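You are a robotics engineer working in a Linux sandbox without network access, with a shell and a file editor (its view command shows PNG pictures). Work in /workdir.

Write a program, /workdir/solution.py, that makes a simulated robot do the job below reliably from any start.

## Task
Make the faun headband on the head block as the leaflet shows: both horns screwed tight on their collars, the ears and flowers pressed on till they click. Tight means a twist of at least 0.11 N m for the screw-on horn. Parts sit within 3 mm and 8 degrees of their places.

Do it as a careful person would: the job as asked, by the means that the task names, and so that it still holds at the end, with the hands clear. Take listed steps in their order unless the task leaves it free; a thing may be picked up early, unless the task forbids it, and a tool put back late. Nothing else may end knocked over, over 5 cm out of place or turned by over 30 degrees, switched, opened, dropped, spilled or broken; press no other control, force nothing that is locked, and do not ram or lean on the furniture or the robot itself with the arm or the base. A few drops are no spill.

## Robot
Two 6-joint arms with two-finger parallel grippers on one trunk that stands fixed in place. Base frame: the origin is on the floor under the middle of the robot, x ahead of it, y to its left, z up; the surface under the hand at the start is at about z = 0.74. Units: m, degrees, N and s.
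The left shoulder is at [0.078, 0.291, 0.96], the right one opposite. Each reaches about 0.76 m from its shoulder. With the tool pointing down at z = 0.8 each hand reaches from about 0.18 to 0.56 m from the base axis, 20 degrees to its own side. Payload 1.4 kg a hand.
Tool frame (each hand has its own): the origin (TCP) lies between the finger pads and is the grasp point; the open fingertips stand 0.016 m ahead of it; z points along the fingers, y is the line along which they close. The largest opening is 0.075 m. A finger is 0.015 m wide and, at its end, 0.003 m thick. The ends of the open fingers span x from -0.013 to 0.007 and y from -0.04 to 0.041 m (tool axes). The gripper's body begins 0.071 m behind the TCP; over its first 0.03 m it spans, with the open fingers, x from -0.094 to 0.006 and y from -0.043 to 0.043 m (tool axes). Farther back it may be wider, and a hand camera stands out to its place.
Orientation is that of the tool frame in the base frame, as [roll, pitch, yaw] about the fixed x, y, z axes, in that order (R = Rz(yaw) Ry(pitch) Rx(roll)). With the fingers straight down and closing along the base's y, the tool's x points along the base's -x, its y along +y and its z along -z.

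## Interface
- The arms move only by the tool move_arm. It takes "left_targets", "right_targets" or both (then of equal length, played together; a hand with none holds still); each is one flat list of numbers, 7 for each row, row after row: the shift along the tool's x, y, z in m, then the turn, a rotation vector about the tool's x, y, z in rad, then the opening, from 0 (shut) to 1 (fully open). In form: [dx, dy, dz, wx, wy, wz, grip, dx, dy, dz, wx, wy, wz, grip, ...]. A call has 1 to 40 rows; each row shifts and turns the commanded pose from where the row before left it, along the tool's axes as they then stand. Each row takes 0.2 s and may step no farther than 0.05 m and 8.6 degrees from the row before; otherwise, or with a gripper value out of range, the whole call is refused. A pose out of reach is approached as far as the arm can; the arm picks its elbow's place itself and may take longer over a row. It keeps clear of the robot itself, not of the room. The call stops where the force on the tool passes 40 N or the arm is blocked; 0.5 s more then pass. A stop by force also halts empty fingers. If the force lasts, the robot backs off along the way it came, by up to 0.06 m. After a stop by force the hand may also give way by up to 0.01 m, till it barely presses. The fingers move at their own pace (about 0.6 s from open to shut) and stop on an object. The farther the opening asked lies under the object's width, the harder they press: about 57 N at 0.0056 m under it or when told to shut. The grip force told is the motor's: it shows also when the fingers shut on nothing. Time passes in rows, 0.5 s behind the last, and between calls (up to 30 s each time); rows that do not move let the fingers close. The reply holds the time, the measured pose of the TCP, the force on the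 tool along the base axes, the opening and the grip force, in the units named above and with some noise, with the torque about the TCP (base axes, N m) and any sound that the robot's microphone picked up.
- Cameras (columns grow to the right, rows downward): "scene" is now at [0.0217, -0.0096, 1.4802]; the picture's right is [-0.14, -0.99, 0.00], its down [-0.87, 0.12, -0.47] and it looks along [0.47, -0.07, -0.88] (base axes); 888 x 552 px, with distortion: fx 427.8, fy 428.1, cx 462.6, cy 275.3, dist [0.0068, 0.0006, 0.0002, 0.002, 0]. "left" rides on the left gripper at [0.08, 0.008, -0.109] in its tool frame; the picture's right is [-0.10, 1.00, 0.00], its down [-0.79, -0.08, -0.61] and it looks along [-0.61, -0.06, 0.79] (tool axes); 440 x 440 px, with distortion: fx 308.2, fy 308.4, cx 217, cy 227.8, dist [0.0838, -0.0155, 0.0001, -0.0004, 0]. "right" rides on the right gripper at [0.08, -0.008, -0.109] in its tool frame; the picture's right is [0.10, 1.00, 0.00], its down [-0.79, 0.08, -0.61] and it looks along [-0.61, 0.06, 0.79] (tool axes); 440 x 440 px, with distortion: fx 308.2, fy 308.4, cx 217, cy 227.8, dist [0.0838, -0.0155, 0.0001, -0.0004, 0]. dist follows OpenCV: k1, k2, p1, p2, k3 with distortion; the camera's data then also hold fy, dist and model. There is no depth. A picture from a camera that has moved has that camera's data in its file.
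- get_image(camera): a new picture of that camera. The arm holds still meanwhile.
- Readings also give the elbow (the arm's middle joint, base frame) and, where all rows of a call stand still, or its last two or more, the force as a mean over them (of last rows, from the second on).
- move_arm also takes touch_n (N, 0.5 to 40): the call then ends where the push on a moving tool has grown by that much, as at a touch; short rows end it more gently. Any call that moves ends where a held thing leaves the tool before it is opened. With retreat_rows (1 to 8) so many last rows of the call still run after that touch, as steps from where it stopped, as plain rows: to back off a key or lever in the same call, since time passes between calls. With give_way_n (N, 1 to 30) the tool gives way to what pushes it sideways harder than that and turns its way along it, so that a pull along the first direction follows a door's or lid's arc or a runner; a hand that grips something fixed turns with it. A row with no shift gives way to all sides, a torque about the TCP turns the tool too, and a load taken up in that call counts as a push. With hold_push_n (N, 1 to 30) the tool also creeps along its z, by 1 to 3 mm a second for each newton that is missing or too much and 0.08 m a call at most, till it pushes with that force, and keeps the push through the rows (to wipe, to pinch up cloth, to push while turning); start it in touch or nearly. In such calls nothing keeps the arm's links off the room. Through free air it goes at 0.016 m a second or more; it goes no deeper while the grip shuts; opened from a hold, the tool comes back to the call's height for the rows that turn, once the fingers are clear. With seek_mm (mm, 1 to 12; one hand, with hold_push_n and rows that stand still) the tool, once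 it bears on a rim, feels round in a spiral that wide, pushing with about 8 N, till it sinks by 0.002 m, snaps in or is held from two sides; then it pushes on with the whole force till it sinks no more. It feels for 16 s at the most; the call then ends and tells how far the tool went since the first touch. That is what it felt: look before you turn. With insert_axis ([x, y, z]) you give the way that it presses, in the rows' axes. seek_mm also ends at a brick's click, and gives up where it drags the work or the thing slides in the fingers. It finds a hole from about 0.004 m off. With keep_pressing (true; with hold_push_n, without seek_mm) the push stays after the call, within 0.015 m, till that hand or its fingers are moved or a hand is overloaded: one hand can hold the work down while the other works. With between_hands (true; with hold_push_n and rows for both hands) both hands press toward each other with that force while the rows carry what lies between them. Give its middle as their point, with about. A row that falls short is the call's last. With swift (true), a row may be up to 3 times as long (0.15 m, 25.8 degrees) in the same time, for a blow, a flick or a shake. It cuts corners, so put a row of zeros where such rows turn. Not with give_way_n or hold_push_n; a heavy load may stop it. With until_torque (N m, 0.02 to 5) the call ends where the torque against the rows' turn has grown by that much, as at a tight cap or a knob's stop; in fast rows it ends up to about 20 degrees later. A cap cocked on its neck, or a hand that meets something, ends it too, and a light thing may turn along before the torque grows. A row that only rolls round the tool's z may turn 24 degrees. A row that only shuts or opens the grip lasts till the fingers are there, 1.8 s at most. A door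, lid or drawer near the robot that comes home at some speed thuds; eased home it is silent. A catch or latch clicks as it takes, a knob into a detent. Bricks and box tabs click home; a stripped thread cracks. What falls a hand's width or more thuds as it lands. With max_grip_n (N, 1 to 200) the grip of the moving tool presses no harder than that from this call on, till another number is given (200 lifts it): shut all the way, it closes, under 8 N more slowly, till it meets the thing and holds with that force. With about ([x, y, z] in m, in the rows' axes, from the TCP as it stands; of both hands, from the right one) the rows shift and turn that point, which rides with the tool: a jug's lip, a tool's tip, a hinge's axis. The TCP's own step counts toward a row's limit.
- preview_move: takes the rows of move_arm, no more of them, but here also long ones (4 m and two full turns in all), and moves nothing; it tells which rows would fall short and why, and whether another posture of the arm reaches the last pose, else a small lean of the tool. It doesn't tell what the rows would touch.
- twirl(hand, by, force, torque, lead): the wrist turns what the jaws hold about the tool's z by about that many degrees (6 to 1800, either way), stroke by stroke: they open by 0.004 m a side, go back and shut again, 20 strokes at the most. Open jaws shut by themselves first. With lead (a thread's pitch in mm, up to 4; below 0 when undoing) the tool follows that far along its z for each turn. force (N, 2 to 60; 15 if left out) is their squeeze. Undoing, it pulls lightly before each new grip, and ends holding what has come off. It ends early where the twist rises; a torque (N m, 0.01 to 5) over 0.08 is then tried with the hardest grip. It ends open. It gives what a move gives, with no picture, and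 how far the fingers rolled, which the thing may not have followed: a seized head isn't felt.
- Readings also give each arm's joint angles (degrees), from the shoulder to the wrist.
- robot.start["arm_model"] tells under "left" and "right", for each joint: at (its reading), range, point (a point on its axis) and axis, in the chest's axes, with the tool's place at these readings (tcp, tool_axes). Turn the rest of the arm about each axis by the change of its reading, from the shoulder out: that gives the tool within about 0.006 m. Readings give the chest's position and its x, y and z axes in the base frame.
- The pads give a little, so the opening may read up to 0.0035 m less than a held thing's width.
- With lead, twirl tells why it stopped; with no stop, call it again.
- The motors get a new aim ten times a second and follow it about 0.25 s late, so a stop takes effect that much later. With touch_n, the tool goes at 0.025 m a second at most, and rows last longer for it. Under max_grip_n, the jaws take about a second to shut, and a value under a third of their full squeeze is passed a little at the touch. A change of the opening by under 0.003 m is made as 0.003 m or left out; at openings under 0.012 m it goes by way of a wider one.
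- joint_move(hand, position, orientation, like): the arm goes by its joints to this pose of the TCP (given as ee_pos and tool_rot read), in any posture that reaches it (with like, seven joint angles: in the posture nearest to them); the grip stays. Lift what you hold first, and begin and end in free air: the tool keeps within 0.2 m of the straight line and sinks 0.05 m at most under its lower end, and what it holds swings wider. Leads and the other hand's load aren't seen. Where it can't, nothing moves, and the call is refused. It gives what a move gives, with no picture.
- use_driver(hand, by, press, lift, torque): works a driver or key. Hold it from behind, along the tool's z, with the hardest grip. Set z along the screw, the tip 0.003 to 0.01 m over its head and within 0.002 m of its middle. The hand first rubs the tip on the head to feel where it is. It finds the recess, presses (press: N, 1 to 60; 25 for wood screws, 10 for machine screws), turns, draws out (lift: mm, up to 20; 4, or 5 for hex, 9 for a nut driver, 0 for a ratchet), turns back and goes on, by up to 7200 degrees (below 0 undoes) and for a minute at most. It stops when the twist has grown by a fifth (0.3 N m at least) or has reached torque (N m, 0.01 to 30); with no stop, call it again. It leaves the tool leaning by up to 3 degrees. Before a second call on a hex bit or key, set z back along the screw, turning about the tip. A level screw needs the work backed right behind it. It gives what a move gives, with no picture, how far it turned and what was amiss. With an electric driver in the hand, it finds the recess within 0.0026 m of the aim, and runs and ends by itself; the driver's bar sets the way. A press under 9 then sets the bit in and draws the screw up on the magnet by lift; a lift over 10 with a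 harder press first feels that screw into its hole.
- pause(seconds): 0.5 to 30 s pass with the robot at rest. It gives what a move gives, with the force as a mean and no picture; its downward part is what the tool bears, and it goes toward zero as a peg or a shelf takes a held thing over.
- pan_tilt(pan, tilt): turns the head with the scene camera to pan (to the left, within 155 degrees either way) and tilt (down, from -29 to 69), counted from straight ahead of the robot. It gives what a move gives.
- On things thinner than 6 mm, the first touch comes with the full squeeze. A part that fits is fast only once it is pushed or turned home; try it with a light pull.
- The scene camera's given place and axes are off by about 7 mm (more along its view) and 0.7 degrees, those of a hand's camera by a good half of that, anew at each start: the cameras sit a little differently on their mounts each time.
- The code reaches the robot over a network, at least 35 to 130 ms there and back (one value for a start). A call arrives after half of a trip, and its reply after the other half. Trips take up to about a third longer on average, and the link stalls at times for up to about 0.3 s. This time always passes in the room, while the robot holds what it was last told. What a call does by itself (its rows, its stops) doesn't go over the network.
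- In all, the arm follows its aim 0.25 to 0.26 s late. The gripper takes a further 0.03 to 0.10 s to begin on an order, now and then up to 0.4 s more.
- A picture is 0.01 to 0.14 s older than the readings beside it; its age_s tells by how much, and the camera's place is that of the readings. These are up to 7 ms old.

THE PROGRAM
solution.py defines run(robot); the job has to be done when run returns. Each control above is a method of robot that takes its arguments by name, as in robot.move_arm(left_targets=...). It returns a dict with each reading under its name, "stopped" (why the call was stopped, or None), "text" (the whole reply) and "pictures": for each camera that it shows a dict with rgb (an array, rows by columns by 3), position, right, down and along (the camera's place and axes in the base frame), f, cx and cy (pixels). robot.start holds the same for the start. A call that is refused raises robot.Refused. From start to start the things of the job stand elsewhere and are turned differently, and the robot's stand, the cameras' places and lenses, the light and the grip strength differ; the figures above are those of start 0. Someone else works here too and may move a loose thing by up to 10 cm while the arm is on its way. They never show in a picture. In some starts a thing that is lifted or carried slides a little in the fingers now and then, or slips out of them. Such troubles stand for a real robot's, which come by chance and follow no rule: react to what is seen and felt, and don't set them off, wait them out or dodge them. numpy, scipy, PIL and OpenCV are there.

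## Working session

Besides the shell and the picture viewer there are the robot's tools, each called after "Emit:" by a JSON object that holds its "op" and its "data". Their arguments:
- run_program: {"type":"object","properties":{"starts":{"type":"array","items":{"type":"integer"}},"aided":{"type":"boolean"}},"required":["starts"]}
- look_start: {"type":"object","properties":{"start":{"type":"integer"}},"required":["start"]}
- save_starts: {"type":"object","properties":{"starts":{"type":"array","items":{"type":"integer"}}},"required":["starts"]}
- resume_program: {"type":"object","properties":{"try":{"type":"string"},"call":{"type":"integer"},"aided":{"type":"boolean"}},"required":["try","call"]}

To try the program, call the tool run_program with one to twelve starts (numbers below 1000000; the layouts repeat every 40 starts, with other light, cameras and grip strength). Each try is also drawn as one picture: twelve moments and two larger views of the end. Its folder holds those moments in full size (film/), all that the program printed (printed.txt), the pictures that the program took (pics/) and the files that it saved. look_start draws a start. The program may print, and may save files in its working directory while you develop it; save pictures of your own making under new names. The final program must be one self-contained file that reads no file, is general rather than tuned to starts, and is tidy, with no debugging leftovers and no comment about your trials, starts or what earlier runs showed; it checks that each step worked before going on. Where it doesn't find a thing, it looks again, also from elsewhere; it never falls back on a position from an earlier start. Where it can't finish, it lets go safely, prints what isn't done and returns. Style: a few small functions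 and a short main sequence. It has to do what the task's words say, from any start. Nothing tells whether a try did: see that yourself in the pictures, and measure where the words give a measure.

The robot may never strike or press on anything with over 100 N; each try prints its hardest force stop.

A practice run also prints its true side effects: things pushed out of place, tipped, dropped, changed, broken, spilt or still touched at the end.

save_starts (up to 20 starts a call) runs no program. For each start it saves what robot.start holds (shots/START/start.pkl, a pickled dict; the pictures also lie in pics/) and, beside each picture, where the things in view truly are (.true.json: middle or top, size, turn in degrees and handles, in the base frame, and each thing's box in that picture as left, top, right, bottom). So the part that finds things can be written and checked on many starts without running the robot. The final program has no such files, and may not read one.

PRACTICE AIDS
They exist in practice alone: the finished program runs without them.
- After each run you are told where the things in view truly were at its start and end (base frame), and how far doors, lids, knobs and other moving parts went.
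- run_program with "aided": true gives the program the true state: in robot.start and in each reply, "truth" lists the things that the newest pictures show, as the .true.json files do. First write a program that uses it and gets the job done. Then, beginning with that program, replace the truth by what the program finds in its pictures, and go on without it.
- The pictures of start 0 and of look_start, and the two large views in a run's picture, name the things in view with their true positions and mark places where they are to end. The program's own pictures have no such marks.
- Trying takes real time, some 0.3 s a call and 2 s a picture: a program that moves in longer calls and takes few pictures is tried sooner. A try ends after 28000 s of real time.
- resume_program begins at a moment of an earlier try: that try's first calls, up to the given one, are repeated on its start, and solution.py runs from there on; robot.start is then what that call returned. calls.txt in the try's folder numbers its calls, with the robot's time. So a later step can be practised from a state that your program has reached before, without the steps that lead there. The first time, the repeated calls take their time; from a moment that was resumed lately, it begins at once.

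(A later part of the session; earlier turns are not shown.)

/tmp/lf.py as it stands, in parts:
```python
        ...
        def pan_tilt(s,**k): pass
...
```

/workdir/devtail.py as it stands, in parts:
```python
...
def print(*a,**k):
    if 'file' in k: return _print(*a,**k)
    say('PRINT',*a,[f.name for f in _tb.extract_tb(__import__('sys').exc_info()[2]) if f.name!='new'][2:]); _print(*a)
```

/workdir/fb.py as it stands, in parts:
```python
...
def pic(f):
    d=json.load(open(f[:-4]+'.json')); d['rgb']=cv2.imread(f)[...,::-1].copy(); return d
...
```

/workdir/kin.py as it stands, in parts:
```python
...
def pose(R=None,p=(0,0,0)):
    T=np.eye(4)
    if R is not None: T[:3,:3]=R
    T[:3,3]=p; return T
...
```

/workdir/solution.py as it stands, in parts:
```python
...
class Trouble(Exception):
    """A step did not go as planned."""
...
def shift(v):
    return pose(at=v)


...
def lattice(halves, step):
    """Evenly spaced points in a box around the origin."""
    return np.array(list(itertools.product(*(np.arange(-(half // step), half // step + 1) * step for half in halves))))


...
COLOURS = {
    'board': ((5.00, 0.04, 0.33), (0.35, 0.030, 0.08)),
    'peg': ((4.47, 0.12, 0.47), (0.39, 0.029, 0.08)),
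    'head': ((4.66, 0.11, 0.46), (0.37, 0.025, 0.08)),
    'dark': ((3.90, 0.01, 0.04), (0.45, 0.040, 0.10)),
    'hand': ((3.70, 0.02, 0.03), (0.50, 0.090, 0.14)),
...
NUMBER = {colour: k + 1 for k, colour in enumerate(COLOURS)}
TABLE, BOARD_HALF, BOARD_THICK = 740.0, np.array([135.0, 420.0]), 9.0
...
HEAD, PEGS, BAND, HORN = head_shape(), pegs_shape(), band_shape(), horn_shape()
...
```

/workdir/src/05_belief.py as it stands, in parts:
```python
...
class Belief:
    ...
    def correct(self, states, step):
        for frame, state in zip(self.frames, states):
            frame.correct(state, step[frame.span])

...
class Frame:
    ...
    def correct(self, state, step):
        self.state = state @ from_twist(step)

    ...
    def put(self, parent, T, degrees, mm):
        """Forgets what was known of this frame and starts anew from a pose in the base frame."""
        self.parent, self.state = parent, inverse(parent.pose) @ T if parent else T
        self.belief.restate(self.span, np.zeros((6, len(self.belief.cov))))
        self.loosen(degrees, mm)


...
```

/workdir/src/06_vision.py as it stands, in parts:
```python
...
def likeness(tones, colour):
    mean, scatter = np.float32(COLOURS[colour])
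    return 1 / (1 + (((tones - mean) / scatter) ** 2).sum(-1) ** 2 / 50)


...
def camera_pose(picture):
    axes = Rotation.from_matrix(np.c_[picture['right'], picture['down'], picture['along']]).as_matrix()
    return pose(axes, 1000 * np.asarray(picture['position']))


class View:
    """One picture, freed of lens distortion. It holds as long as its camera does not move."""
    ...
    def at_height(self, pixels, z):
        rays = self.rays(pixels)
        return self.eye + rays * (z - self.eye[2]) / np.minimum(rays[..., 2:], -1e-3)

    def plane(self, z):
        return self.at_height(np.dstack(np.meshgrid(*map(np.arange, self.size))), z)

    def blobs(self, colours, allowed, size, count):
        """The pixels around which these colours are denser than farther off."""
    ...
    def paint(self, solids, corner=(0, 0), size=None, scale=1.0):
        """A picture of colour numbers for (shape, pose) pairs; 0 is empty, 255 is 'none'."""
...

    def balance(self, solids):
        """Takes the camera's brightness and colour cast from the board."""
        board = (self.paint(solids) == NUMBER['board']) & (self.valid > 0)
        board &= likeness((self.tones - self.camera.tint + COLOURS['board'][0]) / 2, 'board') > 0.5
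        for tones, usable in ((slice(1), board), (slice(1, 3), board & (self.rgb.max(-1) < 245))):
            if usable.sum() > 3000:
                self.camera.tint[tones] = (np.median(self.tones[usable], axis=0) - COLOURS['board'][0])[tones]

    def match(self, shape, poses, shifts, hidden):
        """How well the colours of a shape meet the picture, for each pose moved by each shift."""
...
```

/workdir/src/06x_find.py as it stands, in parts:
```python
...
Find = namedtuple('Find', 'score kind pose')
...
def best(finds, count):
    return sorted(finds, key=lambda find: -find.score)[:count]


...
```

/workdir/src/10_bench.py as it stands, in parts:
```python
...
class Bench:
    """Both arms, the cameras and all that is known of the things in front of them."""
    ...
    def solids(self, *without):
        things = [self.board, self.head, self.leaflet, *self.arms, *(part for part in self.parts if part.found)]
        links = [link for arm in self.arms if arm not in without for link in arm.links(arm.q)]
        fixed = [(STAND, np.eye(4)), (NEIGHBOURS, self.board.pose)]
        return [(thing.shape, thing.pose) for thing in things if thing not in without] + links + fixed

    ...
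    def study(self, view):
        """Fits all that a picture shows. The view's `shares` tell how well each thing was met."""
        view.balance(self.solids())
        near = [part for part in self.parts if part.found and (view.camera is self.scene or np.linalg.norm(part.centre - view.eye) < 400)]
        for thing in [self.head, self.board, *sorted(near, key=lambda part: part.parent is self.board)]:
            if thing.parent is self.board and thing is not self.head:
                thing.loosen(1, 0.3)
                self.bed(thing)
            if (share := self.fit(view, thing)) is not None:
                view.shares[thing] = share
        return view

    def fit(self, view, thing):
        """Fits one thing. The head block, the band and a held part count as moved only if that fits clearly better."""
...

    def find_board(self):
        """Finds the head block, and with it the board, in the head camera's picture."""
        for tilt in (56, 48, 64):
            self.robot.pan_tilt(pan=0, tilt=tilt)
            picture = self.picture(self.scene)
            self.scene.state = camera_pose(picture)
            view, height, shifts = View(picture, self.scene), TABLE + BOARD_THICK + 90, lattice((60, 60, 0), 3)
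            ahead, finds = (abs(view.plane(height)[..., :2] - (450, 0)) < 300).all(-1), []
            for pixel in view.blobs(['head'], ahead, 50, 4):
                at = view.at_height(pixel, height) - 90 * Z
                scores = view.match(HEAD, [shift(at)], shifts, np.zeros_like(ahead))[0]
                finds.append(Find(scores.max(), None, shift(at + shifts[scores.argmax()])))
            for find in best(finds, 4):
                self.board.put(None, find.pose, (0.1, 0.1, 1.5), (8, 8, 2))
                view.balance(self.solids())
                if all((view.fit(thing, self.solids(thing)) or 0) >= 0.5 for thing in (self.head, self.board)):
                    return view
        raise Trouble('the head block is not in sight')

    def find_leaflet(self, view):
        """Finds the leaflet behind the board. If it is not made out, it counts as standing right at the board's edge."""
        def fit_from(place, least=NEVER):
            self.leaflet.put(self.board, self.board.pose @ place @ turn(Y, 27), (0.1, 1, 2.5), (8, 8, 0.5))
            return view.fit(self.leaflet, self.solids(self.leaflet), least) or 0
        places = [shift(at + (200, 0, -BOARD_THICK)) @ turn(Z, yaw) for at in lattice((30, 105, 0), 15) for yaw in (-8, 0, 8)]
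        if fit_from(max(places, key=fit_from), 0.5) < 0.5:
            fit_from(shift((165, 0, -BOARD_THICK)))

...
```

View /tmp/a.png

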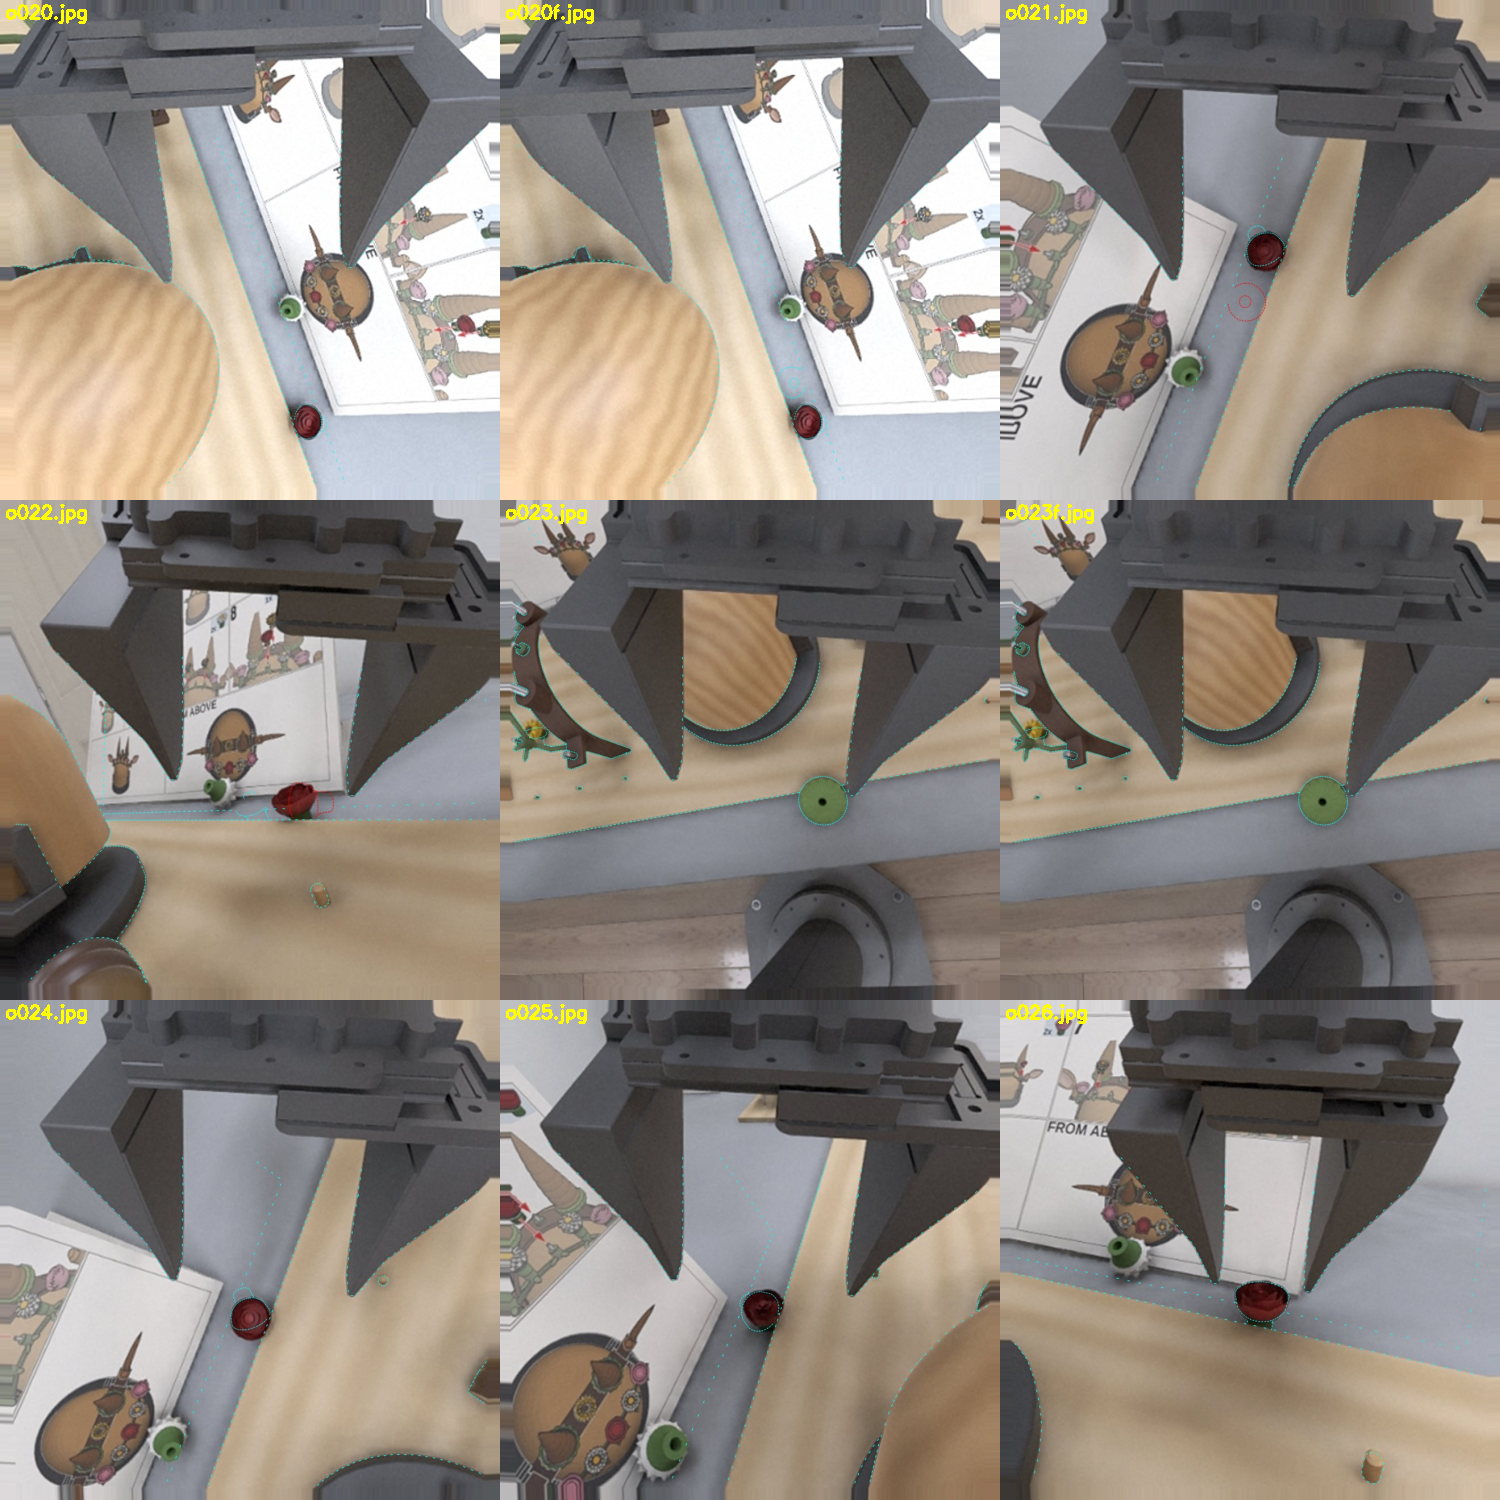

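```bash
cd /workdir && for d in runs/045_*; do echo $d $(stat -c %y $d/solution.py | cut -c12-19) $(stat -c %y $d/pics/000_scene.png | cut -c12-19) $(stat -c %y $d/film.png | cut -c12-19) $(ls $d/pics | grep scene.png | sed -n 2p); done
cp -r src src_045
python - <<'E'
import re
p='src/06_vision.py'; s=open(p).read()
old=s[s.index("    def balance(self, solids):"):s.index("        board &= likeness(")]
new='''    def balance(self, area):
        """Takes the camera's brightness and colour cast from what shows of the board in an area of the picture."""
        board = area & (self.valid > 0)
'''
open(p,'w').write(s.replace(old,new))
p='src/10_bench.py'; s=open(p).read()
old=s[s.index("    def find_board(self):"):s.index("    def find_leaflet(")]
new='''    def balance(self, view):
        view.balance(view.paint(self.solids()) == NUMBER['board'])

    def find_board(self):
        """Finds the head block, and with it the board, in the head camera's picture."""
        for tilt in (56, 48, 64):
            self.robot.pan_tilt(pan=0, tilt=tilt)
            picture = self.picture(self.scene)
            self.scene.state, cov = camera_pose(picture), self.belief.cov.copy()
            view = View(picture, self.scene)
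            for find in best(head_sightings(view), 4):
                self.board.put(None, find.pose, (0.1, 0.1, 1.5), (8, 8, 2))
                if all((view.fit(thing, self.solids(thing)) or 0) >= 0.5 for thing in (self.head, self.board)):
                    self.balance(view)
                    return view
                self.scene.state, self.belief.cov = camera_pose(picture), cov.copy()
        raise Trouble('the head block is not in sight')

'''
s=s.replace(old,new).replace('''met."""
        view.balance(self.solids())''','''met."""
        self.balance(view)''')
open(p,'w').write(s)
p='src/06x_find.py'; s=open(p).read()
s+='''

def head_sightings(view):
    """What may be the head block. The colour cast is first taken from the yellower part of the table, which is the board."""
    height, shifts = TABLE + BOARD_THICK + 90, lattice((60, 60, 0), 3)
    ahead, finds = (abs(view.plane(height)[..., :2] - (450, 0)) < 300).all(-1), []
    bright = ahead & (view.tones[..., 0] > np.percentile(view.tones[ahead, 0], 20))
    wood = bright & (view.tones[..., 2] > np.percentile(view.tones[bright, 2], (15, 90)).mean())
    view.camera.tint[:] = np.median(view.tones[wood], axis=0) - COLOURS['board'][0]
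    for pixel in [*view.blobs(['head'], ahead, 50, 5), *view.blobs(['head', 'dark'], ahead, 50, 3)]:
        at = view.at_height(pixel, height) - 90 * Z
        scores = view.match(HEAD, [shift(at)], shifts, np.zeros_like(ahead))[0]
        finds.append(Find(scores.max(), None, shift(at + shifts[scores.argmax()])))
    return finds
'''
open(p,'w').write(s)
E
grep -n "balance" src/*.py devtail.py; cat src/05_belief.py | sed -n 1,110p
```

```text
runs/045_start192 21:52:15 00:00:00 00:00:00 010_scene.png
runs/045_start77 21:52:17 00:00:00 00:00:00 010_scene.png
runs/045_start78 21:52:15 00:00:00 00:00:00 011_scene.png
runs/045_start79 21:51:51 00:00:00 00:00:00 011_scene.png
runs/045_start80 21:51:51 00:00:00 00:00:00 011_scene.png
runs/045_start81 21:52:15 00:00:00 00:00:00 011_scene.png
runs/045_start82 21:51:22 00:00:00 00:00:00 011_scene.png
runs/045_start83 21:51:52 00:00:00 00:00:00 010_scene.png
runs/045_start86 21:51:23 00:00:00 00:00:00 010_scene.png
runs/045_start87 21:51:22 00:00:00 00:00:00 010_scene.png
runs/045_start89 21:51:22 00:00:00 00:00:00 011_scene.png
runs/045_start90 21:51:52 00:00:00 00:00:00 011_scene.png
src/06_vision.py:97:    def balance(self, area):
src/10_bench.py:79:        self.balance(view)
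src/10_bench.py:158:    def balance(self, view):
src/10_bench.py:159:        view.balance(view.paint(self.solids()) == NUMBER['board'])
src/10_bench.py:171:                    self.balance(view)


# ---------------------------------------------------------------- what is known, and how well

class Belief:
    """One covariance over the errors of all frames."""

    def __init__(self):
        self.cov, self.frames = np.zeros((0, 0)), []

    def add(self, frame, doubt):
        self.frames.append(frame)
        self.cov = block_diag(self.cov, doubt)
        return slice(len(self.cov) - len(doubt), len(self.cov))

    def states(self):
        return [frame.state for frame in self.frames]

    def correct(self, states, step):
        for frame, state in zip(self.frames, states):
            frame.correct(state, step[frame.span])

    def gain(self, slope, weight):
        shared = self.cov @ slope.T
        return shared @ np.linalg.inv(np.eye(len(slope)) + weight @ slope @ shared)

    def narrow(self, slope, weight):
        self.cov = self.cov - self.gain(slope, weight) @ weight @ (slope @ self.cov)
        self.cov = (self.cov + self.cov.T) / 2

    def measure(self, slope, miss, sigma):
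        """Takes in one number that is known by other means than a picture."""
        weight = np.eye(1) / sigma ** 2
        self.correct(self.states(), self.gain(slope[None], weight) @ weight @ [miss])
        self.narrow(slope[None], weight)

    def restate(self, span, slope, doubt=0):
        """Replaces some errors by a mix of the present ones, plus new doubt."""
        self.cov[span] = slope @ self.cov
        self.cov[:, span] = self.cov @ slope.T
        self.cov[span, span] += doubt


class Frame:
    """An uncertain pose that rides on a parent frame."""

    def __init__(self, belief, parent, state, doubt, shape=None):
        self.belief, self.parent, self.state, self.shape = belief, parent, state, shape
        self.span = belief.add(self, doubt)

    @property
    def pose(self):
        return self.parent.pose @ self.state if self.parent else self.state

    @property
    def centre(self):
        return apply(self.pose, self.shape.centre)

    def correct(self, state, step):
        self.state = state @ from_twist(step)

    def slope(self):
        """The twist of this frame for each error in the belief."""
        own = np.eye(6, len(self.belief.cov), self.span.start)
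        return own + adjoint(inverse(self.state)) @ self.parent.slope() if self.parent else own

    def slope_from(self, other):
        return self.slope() - adjoint(inverse(self.pose) @ other.pose) @ other.slope()

    def ride_on(self, parent):
        self.belief.restate(self.span, self.slope_from(parent))
        self.parent, self.state = parent, inverse(parent.pose) @ self.pose

    def loosen(self, degrees, mm, about=None):
        """Allows for a move along the parent's axes, turning about the middle or a given point of this frame."""
        carry = adjoint(pose(self.state[:3, :3].T, self.shape.centre if about is None else about))
        self.belief.cov[self.span, self.span] += carry @ spread(degrees, mm) @ carry.T

    def put(self, parent, T, degrees, mm):
        """Forgets what was known of this frame and starts anew from a pose in the base frame."""
        self.parent, self.state = parent, inverse(parent.pose) @ T if parent else T
        self.belief.restate(self.span, np.zeros((6, len(self.belief.cov))))
        self.loosen(degrees, mm)


class Camera(Frame):
    def __init__(self, belief, parent, state, doubt, name):
        super().__init__(belief, parent, state, doubt)
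        self.name, self.tint = name, np.zeros(3, np.float32)
```

```bash
cd /workdir && cat > fb2.py <<'E'
from fb import *
T={192:(430,-75),77:(380,25),78:(430,25),79:(430,125),80:(480,-25),81:(380,-25),82:(480,75),83:(480,125),86:(380,-25),87:(480,125),89:(430,125),90:(430,-25)}
class Rb(R):
    def pan_tilt(s,**k): s.n+=1
rng=np.random.default_rng(int(sys.argv[1]))
for s in list(T)[int(sys.argv[1])::2]:
    f=sorted(glob.glob(f'runs/045_start{s}/pics/*_scene.png'))[1]; out=[]
    for g in [np.ones(3),*np.exp(rng.normal(0,.035,(3,3))+rng.normal(0,.15,(3,1)))]:
        r=Rb(); r.n=0; b=Bench(r); p=pic(f); p['rgb']=np.uint8((p['rgb']*g).clip(0,255))
        for a in b.arms: a.read=np.radians([55*a.sign,0,90,75,0,0]); a.correct(0*a.state,np.zeros(42))
        def picture(c):
            if r.n>1: raise Trouble('x')
            return p
        b.picture=picture
        try:
            v=b.find_board(); out.append(f'{np.linalg.norm(b.board.pose[:2,3]-T[s]):.0f}mm {b.scene.tint.round(2)}')
        except Trouble: out.append(f'FAIL {b.scene.tint.round(2)}')
    print(s,*out,sep=' | ',flush=True)
E
export OMP_NUM_THREADS=1 OPENBLAS_NUM_THREADS=1; time (timeout 100 python fb2.py 0 & timeout 100 python fb2.py 1; wait)
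```

```text
192 | 6mm [-0.08  0.01 -0.03] | 6mm [-0.25  0.03 -0.06] | 7mm [-0.17  0.05 -0.06] | 6mm [-0.06  0.    0.03]
77 | 6mm [ 0.02 -0.07 -0.1 ] | 6mm [ 0.08 -0.1  -0.08] | 6mm [ 0.02 -0.15 -0.08] | 6mm [ 0.1  -0.11 -0.09]
79 | 1mm [-0.14  0.04 -0.  ] | 1mm [-0.2   0.02  0.01] | 1mm [0.05 0.06 0.01] | 1mm [-0.01  0.03 -0.01]
78 | 3mm [ 0.06  0.02 -0.05] | 3mm [ 0.21 -0.07 -0.01] | 3mm [-0.05  0.01 -0.06] | 3mm [ 0.12 -0.02 -0.01]
80 | 14mm [-0.06 -0.05 -0.1 ] | 13mm [ 0.02 -0.03 -0.07] | 14mm [-0.04 -0.06 -0.12] | 14mm [-0.03 -0.08 -0.1 ]
81 | 8mm [ 0.07  0.07 -0.01] | 9mm [ 0.31  0.06 -0.05] | 8mm [ 0.16  0.05 -0.01] | 7mm [ 0.17  0.19 -0.03]
83 | 5mm [ 0.01 -0.01 -0.07] | 6mm [ 0.    0.05 -0.13] | 6mm [-0.01  0.04 -0.09] | 6mm [-0.08  0.03 -0.1 ]
82 | 11mm [ 0.29 -0.04 -0.12] | 11mm [ 0.24 -0.05 -0.15] | 8mm [ 0.49  0.09 -0.18] | 13mm [ 0.52 -0.03 -0.08]
87 | 18mm [ 0.07  0.03 -0.02] | 17mm [0.09 0.01 0.  ] | 17mm [-0.11 -0.04  0.02] | 18mm [ 0.03  0.12 -0.09]
86 | 1mm [ 0.3   0.02 -0.12] | 2mm [ 0.42  0.03 -0.07] | 1mm [ 0.12 -0.02 -0.15] | 1mm [ 0.2  -0.04 -0.13]
90 | 7mm [0.22 0.02 0.01] | 8mm [ 0.25 -0.    0.05] | 7mm [ 0.37 -0.03  0.04] | 7mm [ 0.17 -0.03  0.08]
89 | 10mm [ 0.12 -0.01  0.  ] | 10mm [-0.2   0.06 -0.1 ] | 10mm [ 0.12 -0.04  0.03] | 10mm [ 0.25 -0.01  0.04]
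real	1m5.764s
user	2m8.363s
sys	0m0.862s
```

```bash
cd /workdir && cat src/*.py > solution.py && python -c "import solution; print('ok')" && cp solution.py solution_046.py && (python -m pyflakes solution.py 2>&1 | head -5); for d in runs/02[0-4]* runs/04*; do [ -s $d/calls.txt ] && echo $d $(stat -c %y $d/solution.py | cut -c12-19) $(stat -c %z $d/calls.txt | cut -c12-19) $(stat -c %y $d | cut -c12-19) $(stat -c %y $d/printed.txt | cut -c12-19) $(tail -1 $d/calls.txt) $(grep -c get_image $d/calls.txt); done
```

```text
ok
python3.13: No module named pyflakes
runs/020_start12 12:24:11 20:20:31 20:20:36 12:24:12 114 376.1 s pan_tilt 48
runs/020_start13 12:23:56 20:20:31 20:20:33 12:23:56 107 316.9 s pan_tilt 45
runs/020_start14 12:23:56 20:20:31 20:20:34 12:23:56 110 324.3 s pan_tilt 45
runs/020_start15 12:23:55 20:20:31 20:20:34 12:23:56 108 330.2 s pan_tilt 45
runs/020_start16 12:24:34 20:20:31 20:20:37 12:24:35 148 487.9 s pan_tilt 64
runs/020_start17 12:24:33 20:20:31 20:20:34 12:24:33 107 320.5 s pan_tilt 45
runs/020_start18 12:24:13 20:20:31 20:20:33 12:24:13 109 336.0 s pan_tilt 45
runs/020_start19 12:23:55 20:20:31 20:20:36 12:23:56 116 378.1 s pan_tilt 51
runs/020_start20 12:24:12 20:20:31 20:20:36 12:24:13 115 367.3 s pan_tilt 49
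runs/020_start21 12:24:32 20:20:31 20:20:34 12:24:32 108 338.8 s pan_tilt 45
runs/020_start22 12:24:13 20:20:31 20:20:37 12:24:13 132 429.7 s pan_tilt 55
runs/020_start23 12:24:34 20:20:31 20:20:35 12:24:35 113 370.0 s pan_tilt 47
runs/021_start0 12:51:14 20:20:50 20:20:51 13:42:04 592 1433.6 s move_arm 150
runs/021_start1 12:51:14 20:20:50 20:20:51 15:00:14 1246 3308.5 s move_arm 272
runs/021_start13 12:51:14 20:20:50 20:20:51 13:25:24 504 1162.9 s move_arm 160
runs/021_start14 12:51:14 20:20:50 20:20:51 14:33:01 1065 2891.7 s move_arm 262
runs/022_start0 16:23:17 20:20:54 20:20:54 16:26:24 769 87.8 s move_arm 0
runs/023_start0 20:45:09 20:21:45 20:23:15 21:55:40 1012 2475.8 s get_image 289
runs/023_start1 20:44:20 20:21:45 20:23:15 21:31:46 627 1607.5 s get_image 188
runs/023_start10 20:44:21 20:21:45 20:23:15 21:28:23 580 1494.7 s get_image 182
runs/023_start11 20:44:45 20:21:45 20:23:14 21:24:37 493 1308.8 s get_image 159
runs/023_start13 20:44:22 20:21:45 20:23:15 21:28:09 569 1496.6 s get_image 182
runs/023_start2 20:44:21 20:21:45 20:23:15 21:38:43 751 1862.1 s get_image 239
runs/023_start3 20:44:44 20:21:45 20:23:15 21:41:18 770 1838.0 s get_image 239
runs/023_start4 20:44:43 20:21:45 20:23:15 21:27:37 583 1397.2 s get_image 191
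runs/023_start5 20:45:09 20:21:45 20:23:15 21:50:20 1066 2255.8 s get_image 286
runs/023_start6 20:45:10 20:21:45 20:23:15 21:24:40 548 1325.4 s get_image 176
runs/023_start7 20:44:43 20:21:45 20:23:15 21:29:14 566 1524.8 s get_image 186
runs/023_start9 20:45:11 20:21:45 20:23:15 21:29:29 575 1493.4 s get_image 187
runs/024_start2 22:14:30 20:22:37 20:23:15 01:40:02 4655 7709.1 s move_arm 1066
runs/024_start7 22:14:28 20:22:36 20:23:15 23:56:53 1592 3452.1 s move_arm 427
runs/043_start152 20:58:05 21:08:06 21:08:06 21:02:36 160 419.8 s move_arm 58
runs/044_start112 21:21:07 21:33:38 21:33:38 21:21:07 172 430.9 s move_arm 67
runs/044_start42 21:21:07 21:40:19 21:40:19 21:39:20 233 572.5 s move_arm 81
runs/044_start56 21:21:05 21:36:31 21:36:31 21:21:06 213 477.8 s move_arm 73
runs/044_start61 21:20:46 21:33:40 21:33:40 21:31:59 160 399.4 s move_arm 60
runs/044_start63 21:21:05 21:36:57 21:36:57 21:21:05 214 524.9 s move_arm 75
runs/044_start66 21:20:46 21:38:32 21:38:32 21:20:47 234 499.4 s move_arm 86
runs/044_start68 21:20:46 21:35:06 21:35:06 21:20:46 191 449.6 s move_arm 67
runs/044_start72 21:20:46 21:34:41 21:34:41 21:20:46 194 464.8 s move_arm 70
runs/045_start192 21:52:15 23:24:27 23:24:28 23:23:08 1131 2746.4 s move_arm 338
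runs/045_start77 21:52:17 23:25:10 23:25:10 23:23:54 1087 2654.0 s move_arm 332
runs/045_start78 21:52:15 23:30:38 23:30:38 23:29:20 1124 2797.3 s move_arm 327
runs/045_start79 21:51:51 21:52:57 21:52:57 21:52:51 12 23.3 s get_image 3
runs/045_start80 21:51:51 23:24:44 23:24:44 23:23:25 1100 2708.0 s move_arm 334
runs/045_start81 21:52:15 21:53:35 21:53:35 21:53:28 12 24.9 s get_image 3
runs/045_start82 21:51:22 23:37:57 23:37:57 23:36:41 1346 2978.9 s move_arm 404
runs/045_start83 21:51:52 23:25:14 23:25:15 23:23:56 1191 2867.5 s move_arm 372
runs/045_start86 21:51:23 23:51:04 23:51:04 23:49:50 1418 3220.6 s move_arm 433
runs/045_start87 21:51:22 23:31:51 23:31:52 23:30:30 1127 2761.5 s move_arm 341
runs/045_start89 21:51:22 23:27:09 23:27:09 23:25:58 1163 2808.2 s move_arm 343
runs/045_start90 21:51:52 23:34:02 23:34:02 23:32:55 1168 2798.9 s move_arm 343
```

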